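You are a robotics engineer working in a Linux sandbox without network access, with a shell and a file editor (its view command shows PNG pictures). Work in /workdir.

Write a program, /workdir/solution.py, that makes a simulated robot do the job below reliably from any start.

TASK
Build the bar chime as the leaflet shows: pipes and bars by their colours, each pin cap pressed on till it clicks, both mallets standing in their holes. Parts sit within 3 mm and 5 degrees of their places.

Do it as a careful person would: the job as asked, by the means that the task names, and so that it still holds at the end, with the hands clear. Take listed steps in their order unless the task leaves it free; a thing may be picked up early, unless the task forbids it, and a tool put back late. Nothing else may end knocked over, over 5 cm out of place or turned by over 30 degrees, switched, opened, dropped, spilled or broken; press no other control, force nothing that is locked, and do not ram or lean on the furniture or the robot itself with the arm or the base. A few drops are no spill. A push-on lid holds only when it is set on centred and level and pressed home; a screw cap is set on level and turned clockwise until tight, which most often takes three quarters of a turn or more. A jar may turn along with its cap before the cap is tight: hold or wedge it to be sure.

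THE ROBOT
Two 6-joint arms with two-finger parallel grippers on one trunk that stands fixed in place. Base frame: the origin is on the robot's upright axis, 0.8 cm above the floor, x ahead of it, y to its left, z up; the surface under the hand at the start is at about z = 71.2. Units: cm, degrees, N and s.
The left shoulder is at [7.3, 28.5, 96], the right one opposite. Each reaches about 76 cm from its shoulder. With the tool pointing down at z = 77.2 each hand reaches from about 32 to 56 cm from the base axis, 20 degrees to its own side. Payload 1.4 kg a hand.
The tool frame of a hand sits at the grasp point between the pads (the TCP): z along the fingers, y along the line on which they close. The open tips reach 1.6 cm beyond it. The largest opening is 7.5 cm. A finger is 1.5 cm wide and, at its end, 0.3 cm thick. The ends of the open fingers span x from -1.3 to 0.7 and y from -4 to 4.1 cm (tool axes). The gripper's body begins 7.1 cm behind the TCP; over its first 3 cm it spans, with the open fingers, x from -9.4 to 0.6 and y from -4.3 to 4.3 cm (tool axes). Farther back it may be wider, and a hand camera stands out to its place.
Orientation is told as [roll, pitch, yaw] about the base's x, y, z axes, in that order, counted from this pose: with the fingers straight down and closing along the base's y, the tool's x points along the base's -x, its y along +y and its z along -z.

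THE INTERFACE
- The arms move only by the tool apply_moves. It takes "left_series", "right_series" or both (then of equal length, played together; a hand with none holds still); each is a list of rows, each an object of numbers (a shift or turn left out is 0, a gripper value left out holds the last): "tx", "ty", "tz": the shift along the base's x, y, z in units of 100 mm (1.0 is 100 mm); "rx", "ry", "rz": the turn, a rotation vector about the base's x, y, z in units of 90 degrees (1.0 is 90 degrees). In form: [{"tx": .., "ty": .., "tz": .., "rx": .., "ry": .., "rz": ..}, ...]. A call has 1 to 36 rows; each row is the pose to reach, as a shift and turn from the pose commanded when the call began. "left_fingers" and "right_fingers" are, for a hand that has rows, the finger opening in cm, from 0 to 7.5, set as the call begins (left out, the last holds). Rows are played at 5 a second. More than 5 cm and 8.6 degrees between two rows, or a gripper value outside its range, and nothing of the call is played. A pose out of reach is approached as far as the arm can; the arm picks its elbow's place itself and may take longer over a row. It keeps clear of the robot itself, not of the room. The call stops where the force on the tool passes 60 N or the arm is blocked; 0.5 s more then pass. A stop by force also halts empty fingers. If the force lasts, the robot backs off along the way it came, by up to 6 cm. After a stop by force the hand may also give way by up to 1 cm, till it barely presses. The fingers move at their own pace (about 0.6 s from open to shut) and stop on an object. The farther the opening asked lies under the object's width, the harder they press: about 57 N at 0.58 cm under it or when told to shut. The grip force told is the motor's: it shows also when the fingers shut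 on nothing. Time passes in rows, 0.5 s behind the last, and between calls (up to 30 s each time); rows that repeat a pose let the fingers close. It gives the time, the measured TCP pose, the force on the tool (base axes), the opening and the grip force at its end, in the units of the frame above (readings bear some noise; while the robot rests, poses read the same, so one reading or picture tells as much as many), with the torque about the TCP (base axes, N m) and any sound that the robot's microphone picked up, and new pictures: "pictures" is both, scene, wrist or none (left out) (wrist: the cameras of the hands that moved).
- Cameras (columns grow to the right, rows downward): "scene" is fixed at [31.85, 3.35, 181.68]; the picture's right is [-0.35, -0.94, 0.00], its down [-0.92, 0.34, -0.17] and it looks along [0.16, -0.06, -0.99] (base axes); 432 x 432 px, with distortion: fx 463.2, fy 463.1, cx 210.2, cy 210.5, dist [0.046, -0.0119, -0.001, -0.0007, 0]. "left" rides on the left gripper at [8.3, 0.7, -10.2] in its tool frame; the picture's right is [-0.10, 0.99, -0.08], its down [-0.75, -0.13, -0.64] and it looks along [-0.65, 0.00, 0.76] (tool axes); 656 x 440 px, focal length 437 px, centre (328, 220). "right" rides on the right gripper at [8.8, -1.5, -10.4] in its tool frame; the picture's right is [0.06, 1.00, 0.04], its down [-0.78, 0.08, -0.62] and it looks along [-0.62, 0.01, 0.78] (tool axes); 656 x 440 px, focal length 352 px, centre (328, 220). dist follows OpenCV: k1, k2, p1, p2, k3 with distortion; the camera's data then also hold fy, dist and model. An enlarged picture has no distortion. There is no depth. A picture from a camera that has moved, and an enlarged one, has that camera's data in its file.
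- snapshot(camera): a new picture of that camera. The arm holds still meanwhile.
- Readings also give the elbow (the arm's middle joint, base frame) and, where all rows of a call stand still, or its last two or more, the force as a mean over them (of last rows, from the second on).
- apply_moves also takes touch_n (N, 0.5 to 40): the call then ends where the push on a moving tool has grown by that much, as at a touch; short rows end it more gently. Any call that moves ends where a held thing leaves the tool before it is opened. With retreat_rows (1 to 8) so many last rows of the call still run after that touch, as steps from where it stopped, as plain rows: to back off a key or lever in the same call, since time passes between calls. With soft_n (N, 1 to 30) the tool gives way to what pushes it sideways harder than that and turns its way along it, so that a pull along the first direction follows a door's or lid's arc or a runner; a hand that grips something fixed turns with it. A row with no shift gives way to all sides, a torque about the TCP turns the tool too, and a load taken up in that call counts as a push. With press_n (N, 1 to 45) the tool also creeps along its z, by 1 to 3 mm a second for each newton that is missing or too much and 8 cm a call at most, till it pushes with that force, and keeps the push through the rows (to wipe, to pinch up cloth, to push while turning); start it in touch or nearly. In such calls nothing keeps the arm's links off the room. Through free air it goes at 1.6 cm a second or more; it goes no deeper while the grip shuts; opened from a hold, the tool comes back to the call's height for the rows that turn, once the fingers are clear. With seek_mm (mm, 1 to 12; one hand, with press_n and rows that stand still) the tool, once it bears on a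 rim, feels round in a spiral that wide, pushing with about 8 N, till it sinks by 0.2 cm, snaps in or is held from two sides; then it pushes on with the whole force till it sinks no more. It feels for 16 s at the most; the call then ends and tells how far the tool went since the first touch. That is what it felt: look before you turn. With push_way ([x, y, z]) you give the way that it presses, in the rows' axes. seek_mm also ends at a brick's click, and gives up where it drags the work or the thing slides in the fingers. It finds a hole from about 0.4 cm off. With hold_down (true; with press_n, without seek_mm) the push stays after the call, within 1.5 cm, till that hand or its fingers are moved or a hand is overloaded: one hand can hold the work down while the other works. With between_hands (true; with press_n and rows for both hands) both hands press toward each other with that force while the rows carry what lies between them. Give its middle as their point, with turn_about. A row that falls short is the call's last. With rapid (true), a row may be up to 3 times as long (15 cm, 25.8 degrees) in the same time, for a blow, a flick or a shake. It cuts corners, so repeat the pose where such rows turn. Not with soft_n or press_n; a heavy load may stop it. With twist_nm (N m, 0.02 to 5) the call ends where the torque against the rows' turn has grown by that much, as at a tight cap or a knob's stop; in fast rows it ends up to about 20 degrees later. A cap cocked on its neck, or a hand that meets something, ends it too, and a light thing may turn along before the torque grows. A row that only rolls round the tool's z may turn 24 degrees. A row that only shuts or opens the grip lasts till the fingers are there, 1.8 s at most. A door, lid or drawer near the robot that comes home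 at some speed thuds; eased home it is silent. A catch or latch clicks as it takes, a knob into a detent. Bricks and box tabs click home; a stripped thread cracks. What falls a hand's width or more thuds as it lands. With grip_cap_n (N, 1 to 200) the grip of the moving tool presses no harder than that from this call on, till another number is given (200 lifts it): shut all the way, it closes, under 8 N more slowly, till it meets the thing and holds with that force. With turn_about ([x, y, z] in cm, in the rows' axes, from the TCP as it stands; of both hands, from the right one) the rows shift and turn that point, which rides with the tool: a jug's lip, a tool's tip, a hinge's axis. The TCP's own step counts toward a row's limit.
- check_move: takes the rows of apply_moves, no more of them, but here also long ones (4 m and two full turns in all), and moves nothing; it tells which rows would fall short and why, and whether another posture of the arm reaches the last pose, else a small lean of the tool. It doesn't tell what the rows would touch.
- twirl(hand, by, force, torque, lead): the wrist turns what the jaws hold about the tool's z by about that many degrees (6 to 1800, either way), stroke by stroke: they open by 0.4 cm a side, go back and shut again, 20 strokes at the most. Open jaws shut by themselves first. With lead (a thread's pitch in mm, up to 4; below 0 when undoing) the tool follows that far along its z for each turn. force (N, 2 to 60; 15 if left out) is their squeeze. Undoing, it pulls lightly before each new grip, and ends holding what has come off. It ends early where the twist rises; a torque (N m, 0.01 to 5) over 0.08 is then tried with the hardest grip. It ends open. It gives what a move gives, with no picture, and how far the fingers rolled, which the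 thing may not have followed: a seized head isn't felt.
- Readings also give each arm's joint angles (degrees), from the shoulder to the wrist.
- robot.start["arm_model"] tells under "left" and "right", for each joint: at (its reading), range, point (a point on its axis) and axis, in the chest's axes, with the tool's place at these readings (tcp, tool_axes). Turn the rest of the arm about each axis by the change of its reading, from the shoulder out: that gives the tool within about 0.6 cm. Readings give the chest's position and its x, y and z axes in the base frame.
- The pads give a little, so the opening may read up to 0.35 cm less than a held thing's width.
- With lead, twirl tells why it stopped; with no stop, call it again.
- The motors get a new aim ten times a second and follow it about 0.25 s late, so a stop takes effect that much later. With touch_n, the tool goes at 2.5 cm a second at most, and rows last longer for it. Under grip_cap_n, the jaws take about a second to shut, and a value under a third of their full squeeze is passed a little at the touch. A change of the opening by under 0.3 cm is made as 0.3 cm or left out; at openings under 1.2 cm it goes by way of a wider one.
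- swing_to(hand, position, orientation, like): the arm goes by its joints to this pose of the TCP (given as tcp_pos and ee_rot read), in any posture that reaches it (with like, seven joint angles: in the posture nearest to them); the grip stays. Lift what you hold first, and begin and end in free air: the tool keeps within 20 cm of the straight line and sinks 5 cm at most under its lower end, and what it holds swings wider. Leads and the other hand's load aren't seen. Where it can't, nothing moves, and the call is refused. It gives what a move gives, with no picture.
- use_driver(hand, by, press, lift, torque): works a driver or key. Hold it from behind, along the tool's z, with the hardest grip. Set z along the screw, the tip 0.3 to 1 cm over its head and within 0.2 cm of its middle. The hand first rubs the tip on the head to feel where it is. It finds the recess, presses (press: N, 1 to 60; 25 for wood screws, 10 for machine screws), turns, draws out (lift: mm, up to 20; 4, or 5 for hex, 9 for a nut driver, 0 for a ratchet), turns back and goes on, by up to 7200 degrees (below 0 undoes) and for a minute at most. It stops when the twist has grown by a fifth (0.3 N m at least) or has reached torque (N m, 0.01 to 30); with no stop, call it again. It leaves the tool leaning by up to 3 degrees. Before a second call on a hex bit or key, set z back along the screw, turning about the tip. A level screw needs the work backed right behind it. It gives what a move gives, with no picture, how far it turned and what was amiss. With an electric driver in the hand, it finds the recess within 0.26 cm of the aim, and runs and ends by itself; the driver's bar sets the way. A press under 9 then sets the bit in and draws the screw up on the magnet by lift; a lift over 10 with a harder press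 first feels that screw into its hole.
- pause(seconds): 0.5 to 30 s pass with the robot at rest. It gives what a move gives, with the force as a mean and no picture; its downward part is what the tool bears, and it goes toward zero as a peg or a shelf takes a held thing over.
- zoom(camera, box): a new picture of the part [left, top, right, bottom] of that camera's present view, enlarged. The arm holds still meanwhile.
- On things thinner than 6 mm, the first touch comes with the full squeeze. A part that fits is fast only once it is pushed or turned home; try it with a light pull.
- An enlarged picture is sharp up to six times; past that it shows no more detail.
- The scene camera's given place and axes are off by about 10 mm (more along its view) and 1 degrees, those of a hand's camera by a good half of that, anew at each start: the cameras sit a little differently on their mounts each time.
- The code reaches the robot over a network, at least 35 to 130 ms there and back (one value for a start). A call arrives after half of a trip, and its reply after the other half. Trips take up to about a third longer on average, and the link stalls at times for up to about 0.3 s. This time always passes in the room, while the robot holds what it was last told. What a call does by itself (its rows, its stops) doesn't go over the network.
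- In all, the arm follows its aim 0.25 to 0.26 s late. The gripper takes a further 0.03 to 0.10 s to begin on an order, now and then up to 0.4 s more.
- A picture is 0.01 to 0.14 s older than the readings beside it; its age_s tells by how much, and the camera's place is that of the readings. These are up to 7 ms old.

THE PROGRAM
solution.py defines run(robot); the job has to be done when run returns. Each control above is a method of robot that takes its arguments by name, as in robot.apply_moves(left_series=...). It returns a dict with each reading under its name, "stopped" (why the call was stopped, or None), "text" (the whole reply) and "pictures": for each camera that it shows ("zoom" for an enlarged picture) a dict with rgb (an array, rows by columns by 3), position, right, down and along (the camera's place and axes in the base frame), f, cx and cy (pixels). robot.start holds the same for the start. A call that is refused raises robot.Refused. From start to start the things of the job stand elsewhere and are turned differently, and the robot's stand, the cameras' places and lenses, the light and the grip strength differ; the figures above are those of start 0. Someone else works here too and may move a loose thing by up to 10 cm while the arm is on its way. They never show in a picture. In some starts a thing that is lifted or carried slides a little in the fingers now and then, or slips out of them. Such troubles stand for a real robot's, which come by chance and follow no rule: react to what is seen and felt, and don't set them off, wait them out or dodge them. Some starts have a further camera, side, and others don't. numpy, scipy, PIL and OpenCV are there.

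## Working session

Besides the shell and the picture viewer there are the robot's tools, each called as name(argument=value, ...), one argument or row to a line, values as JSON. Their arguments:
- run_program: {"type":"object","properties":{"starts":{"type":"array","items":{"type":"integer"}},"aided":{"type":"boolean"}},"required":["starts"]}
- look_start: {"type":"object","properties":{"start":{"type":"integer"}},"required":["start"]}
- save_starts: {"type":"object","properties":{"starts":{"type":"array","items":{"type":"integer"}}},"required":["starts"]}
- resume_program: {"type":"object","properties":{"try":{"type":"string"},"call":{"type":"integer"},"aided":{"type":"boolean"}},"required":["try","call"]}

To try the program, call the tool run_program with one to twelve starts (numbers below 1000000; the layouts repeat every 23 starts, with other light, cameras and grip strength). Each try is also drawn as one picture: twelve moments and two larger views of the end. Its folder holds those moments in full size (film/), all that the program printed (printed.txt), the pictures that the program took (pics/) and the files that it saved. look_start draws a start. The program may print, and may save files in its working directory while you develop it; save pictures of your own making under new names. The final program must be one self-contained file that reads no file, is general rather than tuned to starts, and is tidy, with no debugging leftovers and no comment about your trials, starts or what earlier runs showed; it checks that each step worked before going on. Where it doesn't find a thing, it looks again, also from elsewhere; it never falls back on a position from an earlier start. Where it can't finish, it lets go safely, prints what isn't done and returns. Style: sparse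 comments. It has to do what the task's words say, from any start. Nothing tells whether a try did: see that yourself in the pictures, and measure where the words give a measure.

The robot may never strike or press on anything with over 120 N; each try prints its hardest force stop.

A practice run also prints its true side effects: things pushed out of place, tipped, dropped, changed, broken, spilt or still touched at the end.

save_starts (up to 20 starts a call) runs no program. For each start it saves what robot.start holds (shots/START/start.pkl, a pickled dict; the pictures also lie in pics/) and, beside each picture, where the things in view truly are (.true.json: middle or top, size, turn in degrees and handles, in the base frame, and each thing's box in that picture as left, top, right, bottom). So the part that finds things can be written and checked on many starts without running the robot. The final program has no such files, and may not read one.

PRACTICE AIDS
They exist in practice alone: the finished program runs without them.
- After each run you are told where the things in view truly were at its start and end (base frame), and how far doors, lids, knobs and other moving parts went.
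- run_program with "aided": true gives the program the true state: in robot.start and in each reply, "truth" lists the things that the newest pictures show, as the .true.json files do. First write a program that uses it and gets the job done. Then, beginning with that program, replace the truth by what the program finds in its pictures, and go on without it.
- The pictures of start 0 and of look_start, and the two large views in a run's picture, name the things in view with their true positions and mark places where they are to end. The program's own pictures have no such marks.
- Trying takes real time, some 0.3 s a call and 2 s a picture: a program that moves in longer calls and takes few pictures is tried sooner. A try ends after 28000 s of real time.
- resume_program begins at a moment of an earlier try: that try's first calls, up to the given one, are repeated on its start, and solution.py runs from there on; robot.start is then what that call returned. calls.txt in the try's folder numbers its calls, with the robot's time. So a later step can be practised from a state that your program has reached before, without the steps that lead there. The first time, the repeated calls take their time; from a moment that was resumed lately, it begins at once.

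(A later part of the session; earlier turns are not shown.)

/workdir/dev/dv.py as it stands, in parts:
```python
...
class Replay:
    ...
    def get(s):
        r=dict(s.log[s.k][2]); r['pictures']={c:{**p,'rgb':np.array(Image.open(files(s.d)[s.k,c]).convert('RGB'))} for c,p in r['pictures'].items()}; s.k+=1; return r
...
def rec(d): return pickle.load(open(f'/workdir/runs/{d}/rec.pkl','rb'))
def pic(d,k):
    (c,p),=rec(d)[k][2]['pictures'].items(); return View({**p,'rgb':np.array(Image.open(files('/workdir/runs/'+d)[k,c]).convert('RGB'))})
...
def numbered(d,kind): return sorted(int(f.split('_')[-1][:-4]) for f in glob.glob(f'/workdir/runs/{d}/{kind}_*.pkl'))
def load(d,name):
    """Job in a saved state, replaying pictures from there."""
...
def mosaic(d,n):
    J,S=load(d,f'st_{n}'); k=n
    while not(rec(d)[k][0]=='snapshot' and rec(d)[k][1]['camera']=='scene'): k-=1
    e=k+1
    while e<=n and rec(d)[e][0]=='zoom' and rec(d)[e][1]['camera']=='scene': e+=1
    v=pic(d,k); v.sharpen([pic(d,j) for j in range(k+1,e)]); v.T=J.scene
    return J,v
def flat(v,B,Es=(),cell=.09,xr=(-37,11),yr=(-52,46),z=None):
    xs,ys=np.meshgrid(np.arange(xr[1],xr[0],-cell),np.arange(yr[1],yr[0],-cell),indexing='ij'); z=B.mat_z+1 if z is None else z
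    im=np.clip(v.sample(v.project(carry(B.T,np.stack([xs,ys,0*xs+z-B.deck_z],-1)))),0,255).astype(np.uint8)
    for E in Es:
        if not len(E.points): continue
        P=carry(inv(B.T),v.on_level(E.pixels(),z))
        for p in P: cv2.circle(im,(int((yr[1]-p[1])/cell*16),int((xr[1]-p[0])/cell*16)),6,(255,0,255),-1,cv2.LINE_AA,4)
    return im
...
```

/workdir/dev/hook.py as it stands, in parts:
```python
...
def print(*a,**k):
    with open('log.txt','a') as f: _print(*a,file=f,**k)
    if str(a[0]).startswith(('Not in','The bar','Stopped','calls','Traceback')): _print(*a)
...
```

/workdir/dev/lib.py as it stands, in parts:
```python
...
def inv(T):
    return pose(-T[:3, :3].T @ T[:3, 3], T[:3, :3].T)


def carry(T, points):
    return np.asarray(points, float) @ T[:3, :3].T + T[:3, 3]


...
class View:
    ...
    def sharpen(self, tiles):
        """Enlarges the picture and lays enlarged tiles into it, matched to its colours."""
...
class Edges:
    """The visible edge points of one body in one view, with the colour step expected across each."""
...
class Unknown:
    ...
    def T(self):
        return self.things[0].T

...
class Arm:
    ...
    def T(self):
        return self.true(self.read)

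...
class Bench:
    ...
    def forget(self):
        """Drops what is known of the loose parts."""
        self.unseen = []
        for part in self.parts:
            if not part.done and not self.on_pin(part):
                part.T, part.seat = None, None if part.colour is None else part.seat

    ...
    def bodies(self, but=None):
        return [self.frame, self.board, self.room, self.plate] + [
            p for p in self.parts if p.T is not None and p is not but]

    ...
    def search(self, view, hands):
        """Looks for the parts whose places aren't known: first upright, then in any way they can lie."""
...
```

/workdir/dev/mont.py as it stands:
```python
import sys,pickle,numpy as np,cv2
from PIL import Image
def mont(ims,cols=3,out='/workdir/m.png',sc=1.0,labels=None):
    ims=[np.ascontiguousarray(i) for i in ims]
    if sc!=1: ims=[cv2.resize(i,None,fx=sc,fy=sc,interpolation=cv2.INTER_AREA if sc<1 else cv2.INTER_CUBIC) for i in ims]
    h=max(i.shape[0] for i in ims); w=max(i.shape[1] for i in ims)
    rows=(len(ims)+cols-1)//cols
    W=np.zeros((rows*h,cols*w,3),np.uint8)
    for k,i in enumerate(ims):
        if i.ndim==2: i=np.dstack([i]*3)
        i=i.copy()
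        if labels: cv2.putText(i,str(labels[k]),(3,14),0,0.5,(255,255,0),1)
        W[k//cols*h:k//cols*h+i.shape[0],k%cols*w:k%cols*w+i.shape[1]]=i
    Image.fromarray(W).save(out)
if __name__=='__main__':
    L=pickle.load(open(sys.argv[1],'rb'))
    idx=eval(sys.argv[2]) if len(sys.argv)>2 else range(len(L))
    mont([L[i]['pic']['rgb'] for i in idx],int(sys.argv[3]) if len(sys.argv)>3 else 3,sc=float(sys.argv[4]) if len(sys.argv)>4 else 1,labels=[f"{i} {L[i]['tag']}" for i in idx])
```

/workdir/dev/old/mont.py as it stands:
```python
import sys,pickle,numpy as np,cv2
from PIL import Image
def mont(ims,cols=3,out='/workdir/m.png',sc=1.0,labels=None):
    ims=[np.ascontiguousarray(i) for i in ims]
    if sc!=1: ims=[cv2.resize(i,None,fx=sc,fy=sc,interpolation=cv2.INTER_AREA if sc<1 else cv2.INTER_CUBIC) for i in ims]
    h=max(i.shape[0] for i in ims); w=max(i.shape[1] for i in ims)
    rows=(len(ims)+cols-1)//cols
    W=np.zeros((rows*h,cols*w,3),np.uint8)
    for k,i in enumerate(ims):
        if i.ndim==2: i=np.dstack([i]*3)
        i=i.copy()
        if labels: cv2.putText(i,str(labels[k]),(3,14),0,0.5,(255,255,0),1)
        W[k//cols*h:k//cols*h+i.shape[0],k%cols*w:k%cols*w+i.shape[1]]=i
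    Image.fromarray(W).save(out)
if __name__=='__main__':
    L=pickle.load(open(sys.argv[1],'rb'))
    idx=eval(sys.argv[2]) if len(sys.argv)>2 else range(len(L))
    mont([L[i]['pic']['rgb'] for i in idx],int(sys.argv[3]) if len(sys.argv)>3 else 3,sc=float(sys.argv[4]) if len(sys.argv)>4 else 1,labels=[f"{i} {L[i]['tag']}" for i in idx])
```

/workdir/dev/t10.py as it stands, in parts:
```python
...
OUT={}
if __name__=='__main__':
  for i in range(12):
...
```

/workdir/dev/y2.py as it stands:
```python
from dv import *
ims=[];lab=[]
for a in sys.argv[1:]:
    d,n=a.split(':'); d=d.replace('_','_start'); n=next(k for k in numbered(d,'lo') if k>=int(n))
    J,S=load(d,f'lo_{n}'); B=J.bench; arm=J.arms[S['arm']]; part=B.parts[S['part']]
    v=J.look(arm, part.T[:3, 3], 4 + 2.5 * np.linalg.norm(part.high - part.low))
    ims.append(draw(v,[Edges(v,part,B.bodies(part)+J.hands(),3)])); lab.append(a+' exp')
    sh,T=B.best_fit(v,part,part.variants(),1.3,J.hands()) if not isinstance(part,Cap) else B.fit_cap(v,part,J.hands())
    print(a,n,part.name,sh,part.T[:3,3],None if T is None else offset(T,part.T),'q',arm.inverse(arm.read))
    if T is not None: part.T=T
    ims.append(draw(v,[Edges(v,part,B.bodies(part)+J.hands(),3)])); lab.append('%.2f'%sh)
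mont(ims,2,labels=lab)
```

```bash
cd /workdir/dev && sed -n 176,232p ../runs/036_start70/log.txt | cut -c1-200; python y2.py 036_70:609 036_70:622; cp ../m.png ../m1.png; cd ../runs/036_start70; ls o6*.jpg; python -c "
import cv2,glob,numpy as np
fs=sorted(glob.glob('o6*.jpg'))[:3]
cv2.imwrite('/workdir/m2.png',np.vstack([cv2.imread(f)[:,:1312] for f in fs]))"
```

```text
   press l 49 [(24, 'snap', '')] True
583 pin cap right (52, 0, 1.15)  1179.6
   dip (2.4, -0.15) [-0.17 -0.05 -0.26] [-0.09 -0.01  0.22]
   moved [-0.21 -0.32 -0.54] width -0.15 hold [0.11 0.   0.1  0.   0.1  0.  ]
   dip (2.6, 1.5) [-0.08  0.17  0.15] [-0.04  0.06  0.1 ]
Looking again: INJECTED hover.
SURVEY 609 pinc -20,-40,-7.1; pinc -5,-4,0.9; malm -1,-25,8.6; malm -1,-34,8.6
kept 609 call 609
609 pin cap left (10, 0, 1.4)  1245.3
Looking again: the pin cap is not where it was.
SURVEY 622 pinc -20,-40,-7.1; pinc -5,-4,0.9; malm -1,-25,8.6; malm -1,-34,8.6
kept 622 call 622
622 pin cap right (52, 0, 1.15)  1251.9
   dip (2.4, -0.15) [0.07 0.05 0.04] [0.03 0.1  0.22]
   moved [-0.34 -0.11 -0.59] width -0.15 hold [ 0.15  0.   -0.02  0.    0.24  0.  ]
   dip (2.6, 1.5) [ 0.02  0.09 -0.17] [-0.06 -0.01 -0.03]
   sight 635  [0.87, 0.44, 0.74, 0.77] foot [-0.3   0.22  1.74] lean [6.  3.5] dhold [-0.  -0.  -0.1 -1.2  6.6  1.4] lag [-0.06 -0.01 -0.02]
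   dip (1.2, np.float64(-0.95)) [-0.03  0.04 -0.08] [0.   0.13 0.65]
   sight 639  [0.91, 0.9, 0.79, 0.89] foot [ 0.02  0.06 -0.21] lean [-3.9 -3.9] dhold [-0.1  0.  -0.   0.3 -4.9 -0.3] lag [0.02 0.15 0.65]
   sight 642  [0.88, 0.87, 0.76, 0.88] foot [-0.02  0.01 -0.52] lean [-5.6 -4.9] dhold [ 0.   0.  -0.   0.2 -1.  -0.5] lag [0.28 0.46 0.76]
   press r 59 [(24, '', ''), (24, '', '')] False
   dip (2.6, 1.5) [ 0.05  0.01 -0.14] [ 0.01 -0.02  0.  ]
   sight 654  [0.96, 0.91, 0.81, 0.74] foot [-0.02  0.01 -0.93] lean [0.2 0. ] dhold  lag [ 0.01 -0.04 -0.  ]
   dip (1.2, -0.2) [-0.01  0.03 -0.33] [ 0.09 -0.03  0.26]
   press l 10 [(38, '', ''), (50, '', ''), (60, '', '')] False
   dip (2.6, 1.5) [ 0.05 -0.    0.03] [0.08 0.05 0.19]
   sight 666  [0.98, 0.97, 0.83, 0.75] foot [-0.03  0.   -0.93] lean [0.4 0. ] dhold  lag [0.09 0.06 0.19]
   dip (1.2, -0.2) [ 0.03  0.02 -0.24] [ 0.2  -0.06  0.52]
   press l 17 [(38, '', ''), (50, '', ''), (60, '', '')] False
   dip (2.6, 1.5) [ 0.02  0.06 -0.19] [0.09 0.05 0.21]
   sight 678  [0.92, 0.99, 0.73, 0.75] foot [-0.03  0.01 -0.93] lean [ 0.6 -0. ] dhold  lag [0.1  0.05 0.21]
   dip (1.2, -0.2) [ 0.02 -0.04 -0.2 ] [0.14 0.05 0.42]
   press l 24 [(38, '', ''), (50, '', ''), (60, '', '')] False
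   dip (2.6, 1.5) [ 0.04 -0.01 -0.03] [ 0.11 -0.08  0.26]
   sight 690  [0.94, 0.95, 0.77, 0.77] foot [-0.02  0.01 -0.93] lean [ 0.6 -0.2] dhold  lag [ 0.12 -0.09  0.25]
   dip (1.2, -0.2) [ 0.06 -0.04 -0.15] [ 0.08 -0.08  0.51]
   press l 31 [(38, '', ''), (50, '', ''), (60, '', '')] False
   dip (2.6, 1.5) [-0.01  0.   -0.16] [ 0.15 -0.06  0.26]
   sight 702  [0.96, 0.98, 0.67, 0.76] foot [-0.03  0.   -0.93] lean [ 0.5 -0.2] dhold  lag [ 0.17 -0.07  0.25]
   dip (1.2, -0.2) [-0.02 -0.02 -0.21] [ 0.21 -0.08  0.46]
EVENT 706 ['stops so far: 1', 'stopped in row 21 (left hand): the arm was blocked (hand on something outside); the commanded pose is now the measured one']
EVENT 708 ['stops so far: 2', 'stopped in row 16 (left hand): the arm was blocked (hand on something outside); the commanded pose is now the measured one']
   press l 38 [(38, '', ''), (50, '', 'stopped in row 21 (left hand): the arm was blocked (hand on something outside); the commanded pose is now the measured one'), (60, '', ''), (38, '', 'stopped in 
   dip (2.6, 1.5) [-0.06 -0.07 -0.02] [ 0.1  -0.05  0.29]
   sight 716  [0.97, 0.93, 0.8, 0.76] foot [-0.04  0.   -0.92] lean [ 0.7 -0. ] dhold  lag [ 0.11 -0.06  0.28]
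   dip (1.2, -0.2) [-0.11 -0.01 -0.2 ] [ 0.37 -0.05  0.55]
EVENT 719 ['stops so far: 3, the hardest at 88 N', 'stopped in row 20 (left hand): the force on the tool passed its limit at 88 N (the readings are from after the stop); the commanded pose is now the 
EVENT 721 ['stops so far: 4, the hardest at 88 N', 'stopped in row 21 (left hand): the arm was blocked (hand on something outside); the commanded pose is now the measured one']
EVENT 723 ['stops so far: 5, the hardest at 88 N', 'stopped in row 17 (left hand): the arm was blocked (hand on something outside); the commanded pose is now the measured one']
   press l 45 [(38, '', 'stopped in row 20 (left hand): the force on the tool passed its limit at 88 N (the readings are from after the stop); the commanded pose is now the measured one'), (50, '', ''
   dip (2.6, 1.5) [-0.03 -0.01 -0.1 ] [ 0.04 -0.02  0.05]
   sight 731  [0.95, 0.95, 0.8, 0.79] foot [-0.02  0.02 -0.93] lean [0.2 0. ] dhold  lag [ 0.04 -0.01  0.05]
   dip (1.2, -0.2) [-0.05 -0.11  0.02] [ 0.04 -0.16  0.29]
   press l 10 [(38, '', ''), (50, '', ''), (60, '', '')] False
   dip (2.6, 1.5) [ 0.1  -0.05  0.25] [ 0.03 -0.03  0.36]
   sight 743  [0.93, 0.93, 0.83, 0.77] foot [-0.03  0.01 -0.93] lean [0.4 0. ] dhold  lag [ 0.04 -0.05  0.36]
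   dip (1.2, -0.2) [-0.09  0.03 -0.09] [-0.01 -0.01  0.6 ]
036_70:609 611 pin cap 0.5722385295276832 [50.6  21.08 81.17] [ 0.22 -0.09 -0.23 -5.57 89.92  5.56] q [ 11.88  45.08  67.98  57.22  83.43 -30.82]
036_70:622 624 pin cap 0.993825972252603 [ 65.12 -14.36  73.11] [-0.34 -0.11 -0.59 -0.46  0.75 -0.  ] q [ 15.28  55.41  84.45 -14.64  91.35  -1.8 ]
o635.jpg
o639.jpg
o642.jpg
o654.jpg
o666.jpg
o678.jpg
o690.jpg
```

View /workdir/m1.png

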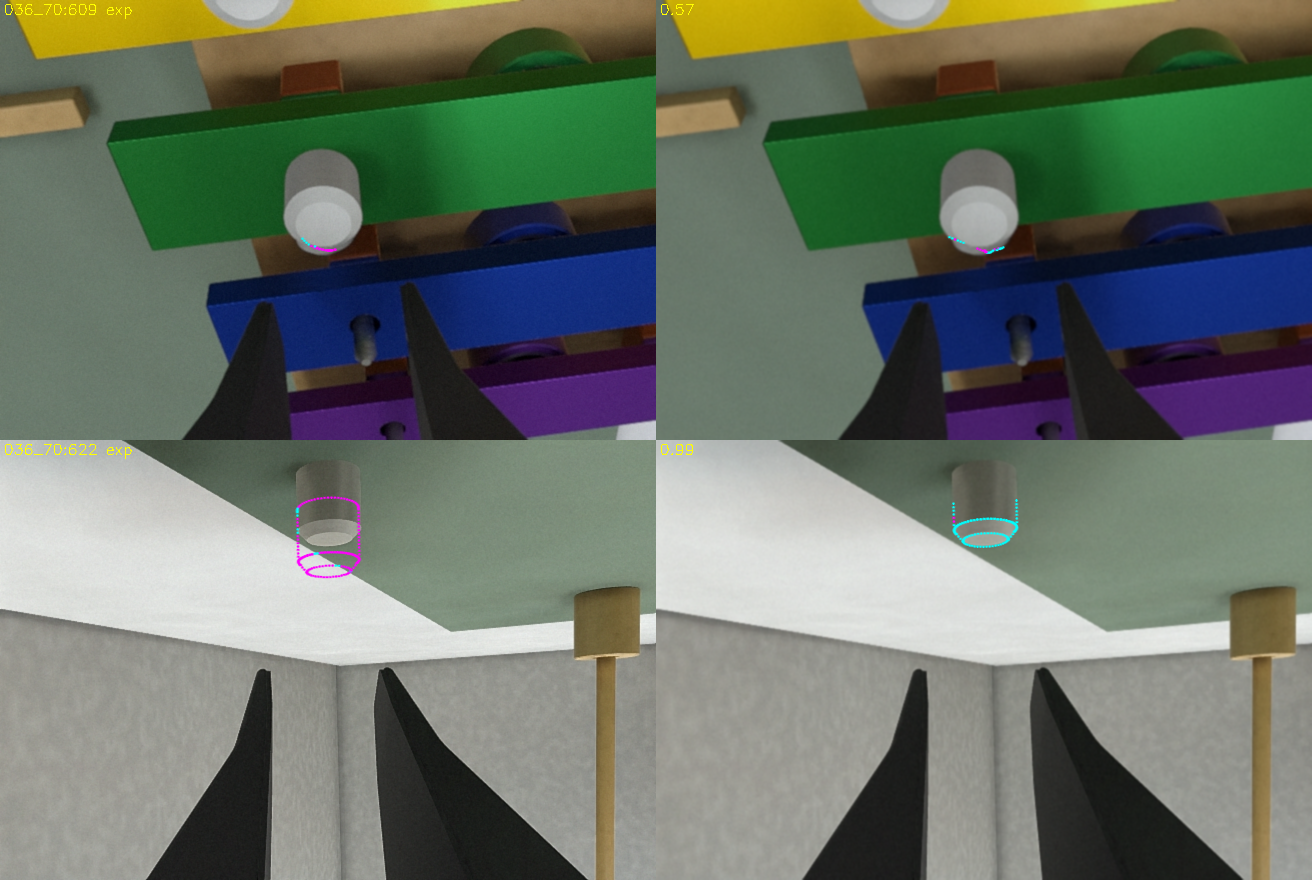

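View /workdir/m2.png

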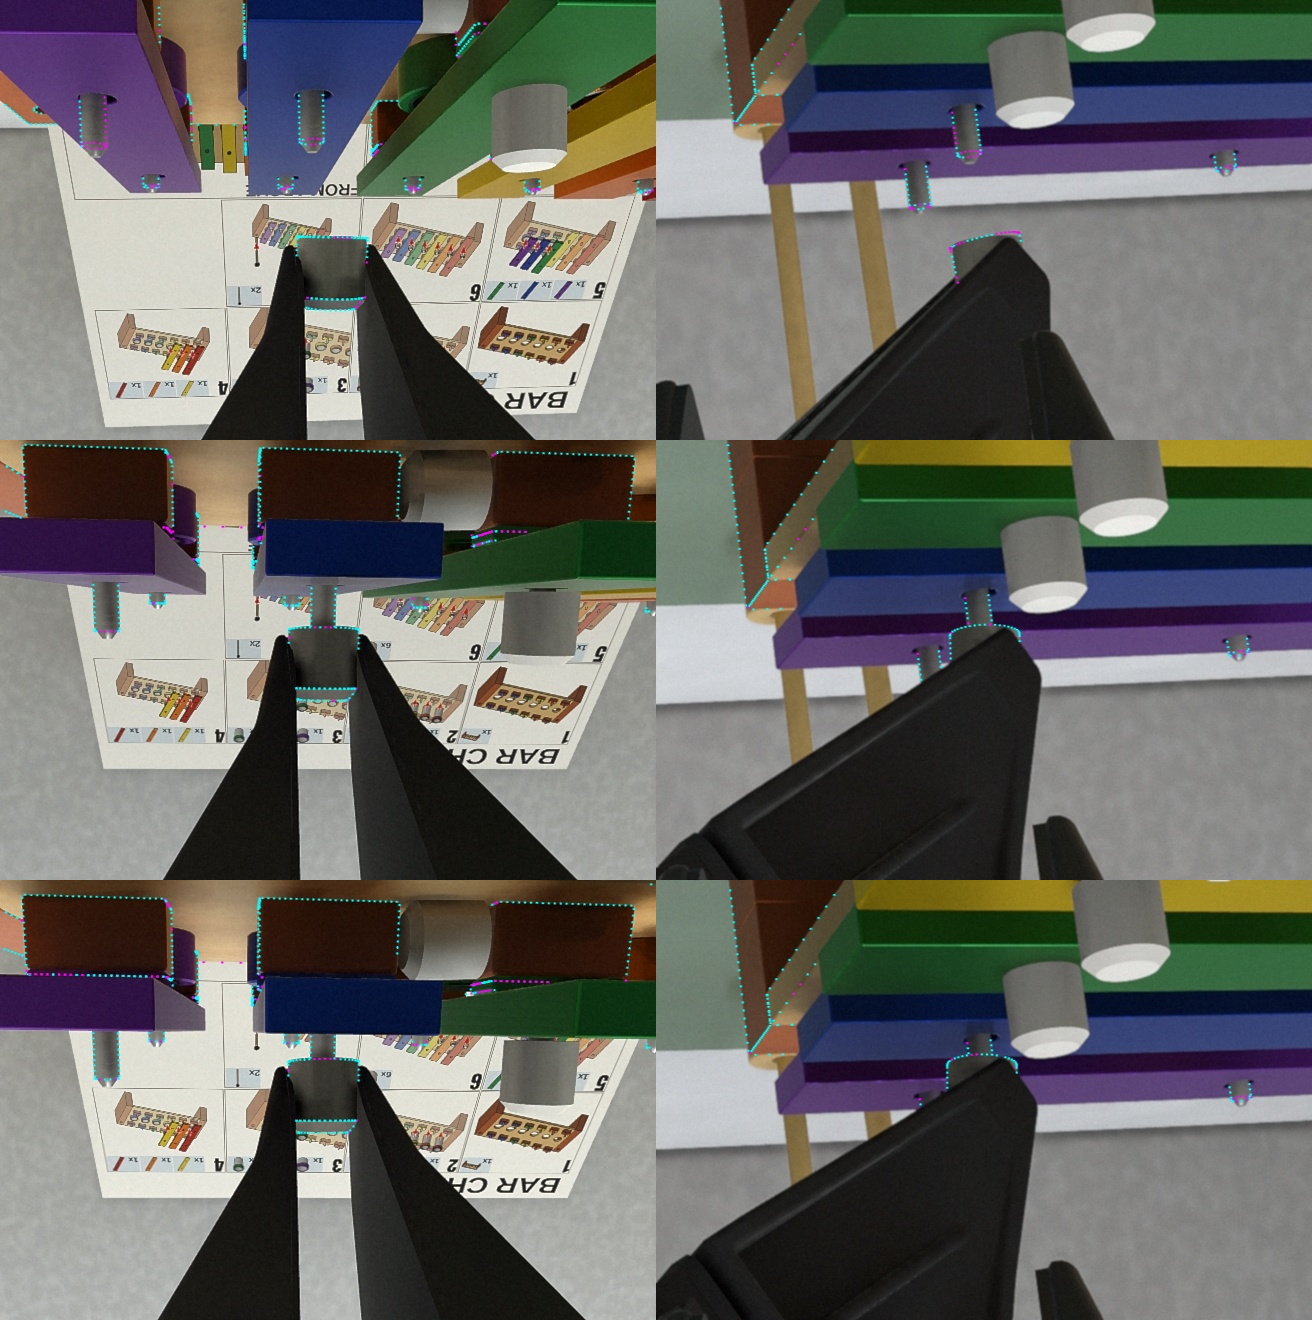

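```bash
cd /workdir/dev && python - <<'E'
from dv import *
L=rec('036_start70')
for k in range(636,662):
    n,kw,r=L[k]; print(k,n,kw if n!='zoom' else '',r.get('time_s'),r.get('heard'),r.get('right_force'),r.get('left_force'),[l for l in r['text'].split('\n') if not l.startswith(('left_','right_','chest','time_s'))][:2])
E
cd ..; python - <<'E'
import glob,re
# foot heights of caps seen in push_home, and whether the next press clicked
for f in sorted(glob.glob('/workdir/runs/0[23]*/log.txt')):
    L=open(f).read().split('\n')
    for i,l in enumerate(L):
        if l.startswith('   press') and '(38' in l:
            s=[x for x in L[max(0,i-6):i] if 'sight' in x]
            if s: print(f.split('/')[-2],re.search(r'foot (\[.*?\])',s[-1])[1],l[:14],l[-5:],re.findall(r"\((\d+), 'snap",l))
E
```

```text
636 apply_moves {} 1314.1 None [-1.6, -1.9, 0.7] [-0.7, 0.1, -0.4] ["right joints allow a turn about the tool's z of: [120.0, -110.0]"]
637 apply_moves {} 1316.6 None [0.3, 1.3, 3.2] [0.2, 1.3, -0.5] ["right joints allow a turn about the tool's z of: [120.0, -110.0]"]
638 zoom  None None None None ['1.62 times; it has an f, cx and cy of its own']
639 zoom  None None None None ['5.00 times; it has an f, cx and cy of its own']
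640 apply_moves {} 1319.1 None [0.8, 2.2, 0.1] [-0.3, 0.2, 0.5] ["right joints allow a turn about the tool's z of: [120.0, -110.0]"]
641 zoom  None None None None ['1.64 times; it has an f, cx and cy of its own']
642 zoom  None None None None ['5.00 times; it has an f, cx and cy of its own']
643 apply_moves {} 1321.5 None [-3.2, -2.8, 0.2] [0.1, 0.2, -0.1] ["right joints allow a turn about the tool's z of: [120.0, -110.0]"]
644 apply_moves {} 1329.3 None [0.0, -0.6, 13.8] [-1.3, 0.1, 0.3] ["right joints allow a turn about the tool's z of: [120.0, -120.0]"]
645 apply_moves {} 1331.0 None [-0.7, -1.0, -1.4] [-1.0, 0.0, 0.2] ["right joints allow a turn about the tool's z of: [120.0, -110.0]"]
646 apply_moves {'right_fingers': 2.4803911028065606} 1332.4 snap [-0.5, -0.4, -0.7] [0.1, 0.5, 1.1] ["right joints allow a turn about the tool's z of: [120.0, -110.0]", 'heard: snap']
647 apply_moves {} 1334.2 None [0.5, -0.8, -0.8] [-0.4, 0.4, -0.3] ["right joints allow a turn about the tool's z of: [120.0, -110.0]"]
648 apply_moves {} 1340.0 None [1.7, 0.3, 1.2] [0.1, 0.0, 0.2] ["right joints allow a turn about the tool's z of: [130.0, -130.0]"]
649 apply_moves {'left_fingers': 0.0} 1342.8 None [0.6, 0.0, 1.3] [6.4, -1.4, 0.3] ["left joints allow a turn about the tool's z of: [120.0, -120.0]"]
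650 apply_moves {} 1346.5 None [0.7, -1.8, 1.8] [0.8, -0.3, 0.4] ["right joints allow a turn about the tool's z of: [190.0, -60.0]"]
651 apply_moves {} 1350.5 None [0.8, -0.7, 0.6] [0.4, -0.3, 0.1] ["left joints allow a turn about the tool's z of: [120.0, -120.0]"]
652 apply_moves {} 1352.2 None [0.5, -1.0, 0.8] [1.4, -0.5, 0.2] ["left joints allow a turn about the tool's z of: [120.0, -120.0]"]
653 zoom  None None None None ['2.05 times; it has an f, cx and cy of its own']
654 zoom  None None None None ['6.02 times; it has an f, cx and cy of its own']
655 apply_moves {} 1357.0 None [0.6, -1.1, 0.7] [2.8, -0.6, -0.3] ["left joints allow a turn about the tool's z of: [120.0, -120.0]"]
656 apply_moves {} 1358.9 None [-0.6, -1.1, 0.7] [5.5, -0.8, 3.3] ["left joints allow a turn about the tool's z of: [120.0, -120.0]"]
657 apply_moves {} 1363.6 None [0.5, -0.7, 0.6] [9.1, -1.2, 1.6] ["left joints allow a turn about the tool's z of: [120.0, -120.0]"]
658 apply_moves {} 1368.6 None [0.9, -0.1, 0.8] [-9.1, 1.8, -1.9] ["left joints allow a turn about the tool's z of: [120.0, -120.0]"]
659 apply_moves {} 1373.7 None [1.1, -1.2, 0.8] [-6.7, 1.8, -0.8] ["left joints allow a turn about the tool's z of: [120.0, -120.0]"]
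660 apply_moves {} 1375.5 None [0.5, -0.3, 0.4] [5.5, -1.7, 0.3] ["left joints allow a turn about the tool's z of: [120.0, -120.0]"]
661 apply_moves {'left_fingers': 0.0} 1376.7 None [1.3, -1.2, -0.1] [5.7, -1.2, 0.0] ["left joints allow a turn about the tool's z of: [120.0, -120.0]"]
027_start11 [-0.02 -0.01 -0.8 ]    press l 10   True ['38']
027_start11 [ 0.03 -0.02 -0.81]    press l 10   True ['50']
027_start11 [-0.01 -0.   -0.81]    press l 10   True ['50']
027_start11 [ 0.   -0.   -0.79]    press l 10   True ['38']
027_start11 [-0.01  0.   -0.78]    press l 10   True ['38']
027_start11 [-0.    0.03 -0.76]    press l 17   True ['38']
028_start23 [ 0.03 -0.   -0.83]    press l 10   True ['38']
028_start23 [ 0.03  0.01 -0.84]    press l 10   True ['38']
028_start23 [ 0.03 -0.02 -0.82]    press l 24   True ['38']
028_start23 [-0.   -0.02 -0.81]    press r 24   True ['38']
028_start23 [ 0.02 -0.01 -0.8 ]    press r 24   True ['38']
028_start25 [ 0.01 -0.01 -0.8 ]    press l 17   True ['38']
028_start25 [ 0.02  0.02 -0.82]    press l 17   True ['38']
028_start25 [ 0.01 -0.01 -0.84]    press l 24   True ['38']
028_start25 [ 0.01 -0.01 -0.83]    press l 24   True ['38']
028_start25 [ 0.    0.   -0.78]    press r 17   True ['38']
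028_start28 [ 0.01  0.01 -0.85]    press l 10   True ['38']
028_start28 [ 0.01 -0.03 -0.86]    press l 10   True ['38']
028_start28 [-0.03  0.01 -0.84]    press l 17   True ['38']
028_start28 [-0.01 -0.   -0.84]    press l 24   True ['38']
028_start28 [ 0.02  0.01 -0.84]    press r 24   True ['38']
028_start28 [ 0.01 -0.01 -0.82]    press r 24   True ['38']
028_start30 [-0.01 -0.03 -0.85]    press l 10   True ['38']
028_start30 [-0.02 -0.02 -0.85]    press l 10   True ['38']
028_start30 [ 0.04  0.   -0.86]    press l 10   True ['38']
028_start30 [-0.01 -0.03 -0.81]    press l 10   True ['38']
028_start30 [-0.02 -0.01 -0.85]    press l 10   True ['38']
028_start30 [-0.06 -0.01 -0.81]    press l 10   True ['38']
028_start32 [-0.02  0.   -0.82]    press l 10   True ['38']
032_start29 [-0.02 -0.01 -0.83]    press l 10   True ['38']
032_start29 [-0.03  0.   -0.85]    press l 10   True ['38']
032_start29 [-0.02 -0.01 -0.85]    press l 10   True ['38']
032_start29 [-0.01 -0.01 -0.83]    press l 10   True ['38']
032_start29 [-0.    0.01 -0.81]    press l 10   True ['38']
032_start29 [-0.03  0.03 -0.8 ]    press l 10   True ['38']
032_start31 [-0.01  0.01 -0.84]    press l 10   True ['38']
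032_start31 [-0.01  0.03 -0.85]    press l 10   True ['38']
032_start31 [-0.01  0.01 -0.87]    press l 10   True ['50']
032_start31 [ 0.01 -0.01 -0.86]    press l 17   True ['38']
032_start33 [ 0.01  0.   -0.83]    press l 10   True ['38']
032_start33 [-0.   -0.01 -0.84]    press l 10   True ['38']
032_start33 [-0.02  0.01 -0.86]    press l 10   True ['38']
032_start33 [ 0.03 -0.04 -0.87]    press l 10   True ['38']
032_start34 [-0.01 -0.02 -0.8 ]    press l 10   True ['38']
032_start34 [ 0.   -0.02 -0.8 ]    press l 10   True ['38']
032_start34 [-0.01  0.02 -0.8 ]    press l 10   True ['38']
032_start34 [ 0.    0.01 -0.79]    press l 10   True ['50']
032_start34 [-0.03  0.02 -0.78]    press l 10   True ['38']
032_start34 [-0.02  0.01 -0.81]    press l 17   True ['38']
034_start33 [-0.01  0.01 -0.84]    press l 10   True ['38']
035_start48 [ 0.04  0.   -0.81]    press l 24   True ['38']
035_start50 [ 0.02 -0.   -0.82]    press l 10   True ['38']
035_start50 [ 0.02 -0.02 -0.82]    press l 10   True ['38']
035_start50 [ 0.   -0.02 -0.8 ]    press l 17   True ['38']
035_start50 [-0.    0.01 -0.78]    press l 24   True ['38']
035_start50 [ 0.    0.   -0.77]    press r 24   True ['38']
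035_start51 [-0.02 -0.01 -0.86]    press l 10   True ['38']
035_start51 [ 0.    0.01 -0.88]    press l 10   True ['38']
035_start51 [ 0.01  0.01 -0.86]    press l 17   True ['38']
035_start51 [-0.02 -0.01 -0.83]    press l 24   True ['38']
035_start51 [ 0.02 -0.02 -0.83]    press r 24   True ['38']
035_start51 [ 0.01  0.   -0.83]    press r 24   True ['38']
035_start53 [-0.04  0.   -0.85]    press l 10   True ['38']
035_start53 [-0.02 -0.03 -0.85]    press l 10   True ['38']
035_start53 [-0.01 -0.03 -0.86]    press l 10   True ['38']
035_start53 [ 0.01  0.01 -0.87]    press l 10   True ['38']
035_start53 [-0.    0.03 -0.86]    press l 10   True ['38']
035_start53 [ 0.01  0.01 -0.82]    press l 10   True ['50']
036_start70 [-0.02  0.01 -0.93]    press l 10  False []
036_start70 [-0.03  0.   -0.93]    press l 17  False []
036_start70 [-0.03  0.01 -0.93]    press l 24  False []
036_start70 [-0.02  0.01 -0.93]    press l 31  False []
036_start70 [-0.03  0.   -0.93]    press l 38  False []
036_start70 [-0.04  0.   -0.92]    press l 45  False []
036_start70 [-0.02  0.02 -0.93]    press l 10  False []
036_start70 [-0.03  0.01 -0.93]    press l 17  False []
036_start70 [-0.03  0.01 -0.93]    press l 24  False []
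036_start70 [-0.04  0.01 -0.94]    press l 31  False []
036_start70 [-0.04 -0.   -0.93]    press l 38  False []
036_start70 [-0.04  0.   -0.93]    press l 45  False []
036_start72 [ 0.02 -0.02 -0.43]    press l 10   True ['38']
036_start75 [-0.02 -0.02 -0.84]    press l 10   True ['38']
036_start75 [ 0.    0.   -0.84]    press l 10   True ['38']
036_start75 [ 0.03  0.02 -0.83]    press l 10   True ['38']
036_start75 [ 0.01 -0.01 -0.81]    press l 10   True ['38']
```

```bash
cd /workdir/dev; for d in 72 75; do sed -n '/mallet /,$p' ../runs/036_start$d/log.txt | grep -v "dip\|kept" | cut -c1-200; echo; done; cat > x19.py <<'E'
from dv import *
# draw the last overview mosaic taken before call N of a run, using the nearest earlier state
def mos(d,n):
    J,S=load(d,'st_%d'%max(k for k in numbered(d,'st') if k<=n)); k=min(n,len(rec(d))-1)
    while not(rec(d)[k][0]=='snapshot' and rec(d)[k][1]['camera']=='scene'): k-=1
    e=k+1
    while e<len(rec(d)) and rec(d)[e][0]=='zoom' and rec(d)[e][1]['camera']=='scene': e+=1
    v=pic(d,k); v.sharpen([pic(d,j) for j in range(k+1,e)]); v.T=J.scene
    return J,v
if __name__=='__main__':
    ims=[];lab=[]
    for a in sys.argv[1:]:
        d,n=a.split(':'); d=d.replace('_','_start'); J,v=mos(d,int(n)); B=J.bench; B.forget(); B.search(v,[])
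        print(a,'; '.join(p.name[:3]+p.name.split()[-1][0]+(' ?' if p.T is None else ' %.1f,%.1f,%.1f'%tuple(carry(inv(B.T),p.T[:3,3]))+('' if p.T[2,2]>.995 else '^%.0f'%np.degrees(np.arccos(p.T[2,2])))) for p in B.parts if not p.done))
        ims.append(flat(v,B,[Edges(v,p,B.bodies(),3) for p in B.parts if p.T is not None and not p.done],cell=.11,xr=(-30,22),yr=(-52,20))); lab.append(a)
    mont(ims,2,labels=lab)
E
python x19.py 036_72:626 036_75:724 036_69:472 036_79:550
```

```text
606 mallet left (50, 0, 0.5)  1126.1
   moved [0.05 0.08 0.03] width -0.18 hold [ 0.21  0.    0.12  0.    0.45 -0.  ]
Looking again: INJECTED lift.
SURVEY 626 malm -1,-31,8.1; malm 14,-37,-7.9^88
626 mallet left (60, 0, 0.5)  1159.3
   moved [0.05 0.07 0.11] width -0.2 hold [-0.01  0.   -0.01  0.    0.2   0.  ]
   sight 640  [0.97, 0.99, 0.92, 0.0, 0.8, 0.83] foot [ 0.34 -0.26  1.79] lean [-0.8  0.6] dhold [-0.1 -0.   0.  -0.1 -0.7 -0. ] lag [-0.   -0.03  0.1 ]
   sight 645  [0.93, 1.0, 0.71, 0.0, 0.7, 0.8] foot [ 0.14  0.34 -0.91] lean [-1.2 -0.8] dhold [ 0.  -0.  -0.  -0.1 -1.1  0.1] lag [0.  0.  0.2]
   sight 649  [0.97, 1.0, 0.95, 0.0, 0.61, 0.84] foot [ 0.19  0.32 -2.79] lean [-1.2 -1. ] dhold [-0.  -0.   0.  -0.1 -0.1  0. ] lag [-0.01 -0.07  0.25]
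   sight 658  [0.94, 1.0, 1.0, 0.0, 0.6, 0.8] foot [-0.02 -0.   -2.87] lean [0.1 0.3] dhold  lag [0.38 0.01 0.48]
   sight 663  [1.0, 0.86, 0.95, 0.69, 0.72, 0.8] foot [-0.05  0.04 -2.84] lean [0.5 0. ] dhold  lag [ 0.17 -0.16  0.12]
Looking again: no grip reaches the mallet.
SURVEY 674 malm 14,-37,-7.9^88
Looking again: no grip reaches the mallet.
Looking again: the mallet is not to be found.
SURVEY 725 malm 14,-37,-7.9^88
Looking again: no grip reaches the mallet.
SURVEY 734 malm 14,-37,-7.9^88
Looking again: no grip reaches the mallet.
Looking again: the mallet is not to be found.
SURVEY 785 malm 14,-37,-7.9^88
Looking again: no grip reaches the mallet.
SURVEY 794 malm 14,-37,-7.9^88
Looking again: no grip reaches the mallet.
Looking again: the mallet is not to be found.
SURVEY 845 malm 14,-37,-7.9^88
Looking again: no grip reaches the mallet.
SURVEY 854 malm 14,-37,-7.9^88
Looking again: no grip reaches the mallet.
Looking again: the mallet is not to be found.
SURVEY 905 malm 14,-37,-7.9^88
Looking again: no grip reaches the mallet.
SURVEY 914 malm 14,-37,-7.9^88
Looking again: no grip reaches the mallet.
Looking again: the mallet is not to be found.
Stopped: the mallet can't be fitted.
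Not in place: mallet.
calls 957 real 1674 cpu 289 MB 299

654 mallet left (40, 0, 0.5)  1263.9
   moved [ 0.17 -0.28 -0.22] width -0.13 hold [-0.02  0.    0.02  0.   -0.02 -0.  ]
   sight 668  [1.0, 1.0, 0.58, 0.83, 0.79, 0.88] foot [-0.59  0.32  1.32] lean [ 1.  -0.8] dhold [-0.   0.  -0.1 -0.7  0.3  0.7] lag [-0.24 -0.01 -0.24]
   sight 673  [0.93, 0.95, 0.46, 0.0, 0.8, 0.88] foot [ 0.64 -0.01  0.  ] lean [-1.1 -0.4] dhold [ 0.  -0.  -0.  -0.1  0.1  0.1] lag [0.63 0.23 0.73]
   sight 678  [0.95, 0.97, 0.53, 0.0, 0.8, 0.88] foot [-0.33 -0.2   1.71] lean [ 0.4 -0.1] dhold [ 0.   0.  -0.   0.  -0.2  0.2] lag [-0.18 -0.09 -0.01]
   sight 683  [0.94, 0.93, 0.32, 0.45, 0.8, 0.87] foot [ 0.11  0.01 -0.83] lean [-0.1 -0.2] dhold [-0.   0.   0.   0.   0.1  0.1] lag [0.04 0.02 0.01]
   sight 687  [0.93, 0.94, 0.2, 0.59, 0.83, 0.87] foot [-0.02 -0.09 -2.78] lean [0.4 0.3] dhold [ 0.  -0.   0.   0.   0.6  0.1] lag [0.   0.05 0.04]
   sight 696  [0.94, 0.91, 0.0, 0.58, 0.8, 0.88] foot [-0.02 -0.03 -2.91] lean [ 0.3 -0.2] dhold  lag [ 0.14  0.02 -0.01]
   sight 701  [0.94, 0.91, 0.77, 0.82, 0.79, 0.86] foot [-0.02 -0.04 -2.89] lean [-0.1 -0.2] dhold  lag [-0.16  0.17  0.09]
701 mallet left (50, 0, 0.5)  1349.3
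   moved [ 0.74 -0.37 -0.05] width -0.15 hold [-0.44  0.   -0.24  0.   -0.18 -0.  ]
EVENT 710 ['heard: thud']
Looking again: INJECTED lift.
Looking again: the mallet is not to be found.
Looking again: the mallet is not to be found.
Looking again: the mallet is not to be found.
Looking again: the mallet is not to be found.
Looking again: the mallet is not to be found.
Looking again: the mallet is not to be found.
Looking again: the mallet is not to be found.
Looking again: the mallet is not to be found.
Looking again: the mallet is not to be found.
Looking again: the mallet is not to be found.
Looking again: the mallet is not to be found.
Looking again: the mallet is not to be found.
Looking again: the mallet is not to be found.
Looking again: the mallet is not to be found.
Stopped: the mallet can't be fitted.
Not in place: mallet.
calls 1260 real 2095 cpu 361 MB 290

036_72:626 malm -0.9,-31.4,8.1; malm 13.6,-36.7,-7.9^88
036_75:724 malm ?
036_69:472 blub ?; purb -19.6,0.0,-6.6; pinc -19.4,-20.4,-6.9; pinc -20.1,-33.9,-6.9; pinc -19.7,-42.7,-8.3; pinc -25.2,-33.6,-8.3; pinc -26.6,-25.0,-8.3; pinc -25.9,-16.1,-8.3; malm -1.0,-23.5,8.3; malm -1.0,-32.6,8.4
036_79:550 yelb ?; greb -14.4,32.1,-6.7; blub -20.7,-2.9,-6.7; purb -14.2,-0.0,-6.7; pinc -21.2,-41.0,-7.1; pinc -24.5,-35.2,-8.4; pinc -26.0,-10.8,-8.4; pinc -24.9,-27.6,-8.4; pinc -28.7,-30.5,-8.4; pinc -25.8,-20.1,-8.4; malm -1.0,-24.5,8.5; malm -1.0,-33.3,8.5
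```

View /workdir/m.png

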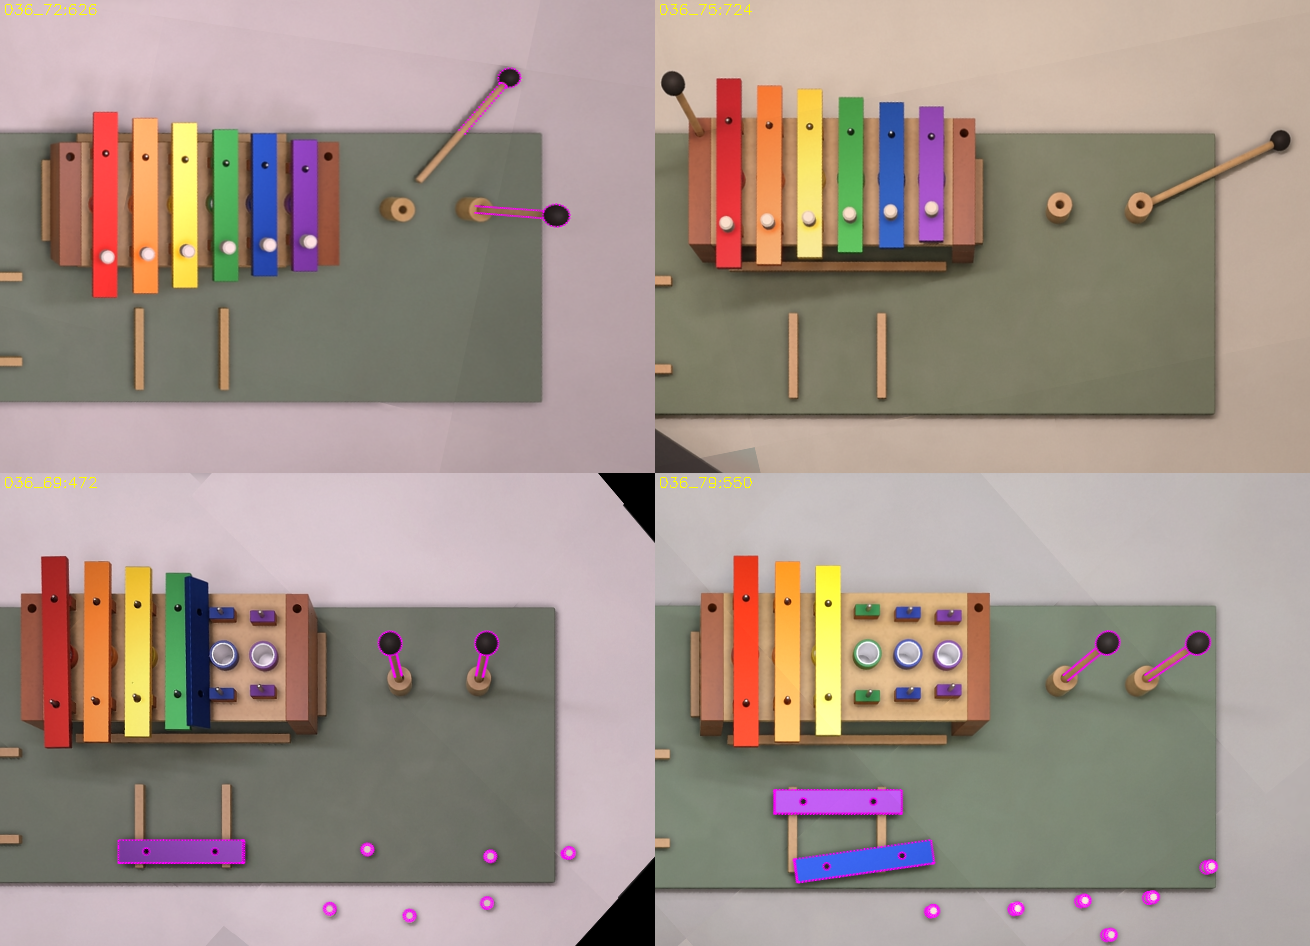

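```bash
cd /workdir/dev && python - <<'E'
from dv import *
for f in sorted(glob.glob('/workdir/runs/0[23]*/rec.pkl')):
    d=f.split('/')[-2]; L=rec(d)
    for k,(n,kw,r) in enumerate(L):
        if 'left the' in str(r.get('stopped')) or 'leaves' in str(r.get('stopped')) or 'held' in str(r.get('stopped')):
            s='left' if '(left' in r['stopped'] else 'right'
            p=next(l[2] for l in L[k-1::-1] if 'time_s' in l[2])
            print(d,k,r['stopped'][:90],np.array(r[s+'_tcp_pos'])-p[s+'_tcp_pos'],r['time_s'],p['time_s'],p[s+'_width'],r[s+'_width'],r.get('heard'))
    rec.cache_clear()
E
sed -n '/^525 /,/^700 /p' ../runs/036_start79/log.txt | grep -v "kept" | cut -c1-150 | head -50
```

```text
032_start33 267 stopped in row 6 (left hand): the held thing left the tool; the commanded pose is now the  [-0.12 -0.06  3.06] 482.4 480.6 2.46 0.0 None
035_start51 272 stopped in row 5 (left hand): the held thing left the tool; the commanded pose is now the  [11.04 -5.02  4.44] 523.5 521.4 2.54 0.0 None
035_start53 221 stopped in row 6 (left hand): the held thing left the tool; the commanded pose is now the  [12.64 -6.86  7.07] 405.4 403.1 2.52 0.0 None
035_start57 367 stopped in row 6 (left hand): the held thing left the tool; the commanded pose is now the  [ 7.76 -2.01  5.76] 736.4 734.1 2.35 0.0 None
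525 yellow bar left (10, -2, 1.1)  999.6
   dip (2.4, -0.15) [ 0.13 -0.   -0.01] [ 0.11 -0.03  0.14]
   moved [-0.03  0.15  0.21] width -0.07 hold [ 0.08  0.   -0.03  0.    0.28  0.  ]
   dip (2.6, 1.5) [-0.27  0.06 -0.41] [-0.27  0.08 -0.33]
Looking again: INJECTED hover.
SURVEY 557 yelb -8,-0,-6.4; greb -14,32,-6.7; blub -21,-3,-6.7; purb -14,-0,-6.7; pinc -21,-41,-7.1; pinc -25,-35,-8.4; pinc -26,-11,-8.4; pinc -25,-2
Looking again: no grip reaches the yellow bar.
SURVEY 574 yelb -8,0,-6.3; greb -14,32,-6.7; blub -21,-3,-6.7; purb -14,-0,-6.7; pinc -21,-41,-7.1; pinc -25,-35,-8.4; pinc -26,-11,-8.4; pinc -25,-28
574 yellow bar left (0, -3.5, 1.1)  1036.2
Looking again: left arm: held back.
SURVEY 594 yelb -8,-1,-6.5; greb -14,32,-6.7; blub -21,-3,-6.7; purb -14,-0,-6.7; pinc -21,-41,-7.1; pinc -25,-35,-8.4; pinc -26,-11,-8.4; pinc -25,-2
Looking again: no grip reaches the yellow bar.
SURVEY 611 yelb -7,2,-6.7; greb -14,32,-6.7; blub -21,-3,-6.7; purb -14,-0,-6.7; pinc -21,-41,-7.1; pinc -25,-35,-8.4; pinc -26,-11,-8.4; pinc -25,-28
Looking again: no grip reaches the yellow bar.
SURVEY 650 yelb -2,0,3.0; greb -14,32,-6.7; blub -21,-3,-6.7; purb -14,-0,-6.7; pinc -21,-41,-7.1; pinc -25,-35,-8.4; pinc -26,-11,-8.4; pinc -25,-28,
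650 yellow bar left (25, 2, 1.1)  1196.0
Looking again: the yellow bar is not where it was.
SURVEY 671 yelb -8,2,-6.7; greb -14,32,-6.7; blub -21,-3,-6.7; purb -14,-0,-6.7; pinc -21,-41,-7.1; pinc -25,-35,-8.4; pinc -26,-11,-8.4; pinc -25,-28
671 yellow bar left (0, 0, 1.35) relay 1217.0
Looking again: left arm: held back.
SURVEY 691 yelb -7,1,-6.7; greb -14,32,-6.7; blub -21,-3,-6.7; purb -14,-0,-6.7; pinc -21,-41,-7.1; pinc -25,-35,-8.4; pinc -26,-11,-8.4; pinc -25,-28
691 yellow bar right (0, np.float64(-7.91167066848191), 1.35) relay 1267.5
Looking again: right arm: held back.
SURVEY 732 yelb -2,0,3.0; greb -14,32,-6.7; blub -21,-3,-6.7; purb -14,-0,-6.7; pinc -21,-41,-7.1; pinc -25,-35,-8.4; pinc -26,-11,-8.4; pinc -25,-28,
732 yellow bar left (39, 2, 1.1)  1338.8
Looking again: the yellow bar is not where it was.
SURVEY 753 yelb -7,2,-6.7; greb -14,32,-6.7; blub -21,-3,-6.7; purb -14,-0,-6.7; pinc -21,-41,-7.1; pinc -25,-35,-8.4; pinc -26,-11,-8.4; pinc -25,-28
753 yellow bar left (0, 2, 1.35) relay 1361.4
Looking again: left arm: held back.
SURVEY 773 yelb -8,1,-6.4; greb -14,32,-6.7; blub -21,-3,-6.7; purb -14,-0,-6.7; pinc -21,-41,-7.1; pinc -25,-35,-8.4; pinc -26,-11,-8.4; pinc -25,-28
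773 yellow bar right (32, np.float64(-7.91167066848191), 1.35) relay 1414.3
Looking again: right arm: held back.
SURVEY 792 yelb -8,-2,-6.6; greb -14,32,-6.7; blub -21,-3,-6.7; purb -14,-0,-6.7; pinc -21,-41,-7.1; pinc -25,-35,-8.4; pinc -26,-11,-8.4; pinc -25,-2
792 yellow bar left (0, -3.5, 1.1)  1400.0
Looking again: left arm: held back.
SURVEY 812 yelb -7,2,-6.7; greb -14,32,-6.7; blub -21,-3,-6.7; purb -14,-0,-6.7; pinc -21,-41,-7.1; pinc -25,-35,-8.4; pinc -26,-11,-8.4; pinc -25,-28
812 yellow bar right (0, np.float64(-7.91167066848191), 1.35) relay 1486.2
Looking again: right arm: held back.
SURVEY 831 yelb -8,1,-6.3; greb -14,32,-6.7; blub -21,-3,-6.7; purb -14,-0,-6.7; pinc -21,-41,-7.1; pinc -25,-35,-8.4; pinc -26,-11,-8.4; pinc -25,-28
831 yellow bar left (0, -3.5, 1.1)  1472.0
Looking again: left arm: held back.
SURVEY 851 yelb -7,2,-6.7; greb -14,32,-6.7; blub -21,-3,-6.7; purb -14,-0,-6.7; pinc -21,-41,-7.1; pinc -25,-35,-8.4; pinc -26,-11,-8.4; pinc -25,-28
851 yellow bar right (10, np.float64(-7.91167066848191), 1.1) relay 1555.1
Looking again: right arm: held back.
Stopped: the yellow bar can't be fitted.
Not in place: yellow bar, green bar, blue bar, purple bar, pin cap, pin cap, pin cap, pin cap, pin cap, pin cap, mallet, mallet.
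calls 856 real 1664 cpu 446 MB 370
```

```bash
cd /workdir/dev; ls ../runs/036_start79/lo_[5-8]*; python y2.py 036_79:574 036_79:650 036_69:472 036_69:514
```

```text
../runs/036_start79/lo_505.pkl
../runs/036_start79/lo_527.pkl
../runs/036_start79/lo_65.pkl
../runs/036_start79/lo_652.pkl
../runs/036_start79/lo_734.pkl
../runs/036_start79/lo_87.pkl
036_79:574 652 yellow bar 0.49019607843137253 [50.46 13.5  83.97] [0.16 1.71 0.21 0.33 3.11 1.68] q [ 20.66  38.81  75.16  43.79 100.37  26.18]
036_79:650 652 yellow bar 0.49019607843137253 [50.46 13.5  83.97] [0.16 1.71 0.21 0.33 3.11 1.68] q [ 20.66  38.81  75.16  43.79 100.37  26.18]
036_69:472 475 blue bar 0.6105077382568558 [56.04  3.26 82.88] [-0.55  0.63 -1.06 -0.63 -8.05  2.95] q [35.06 52.39 55.99 40.53 98.18 24.1 ]
036_69:514 516 blue bar 0.4514865407794295 [55.21  3.93 83.47] [-0.08  1.17 -0.97  7.75  5.53  0.15] q [26.22 41.11 78.89 21.89 81.38 -6.6 ]
```

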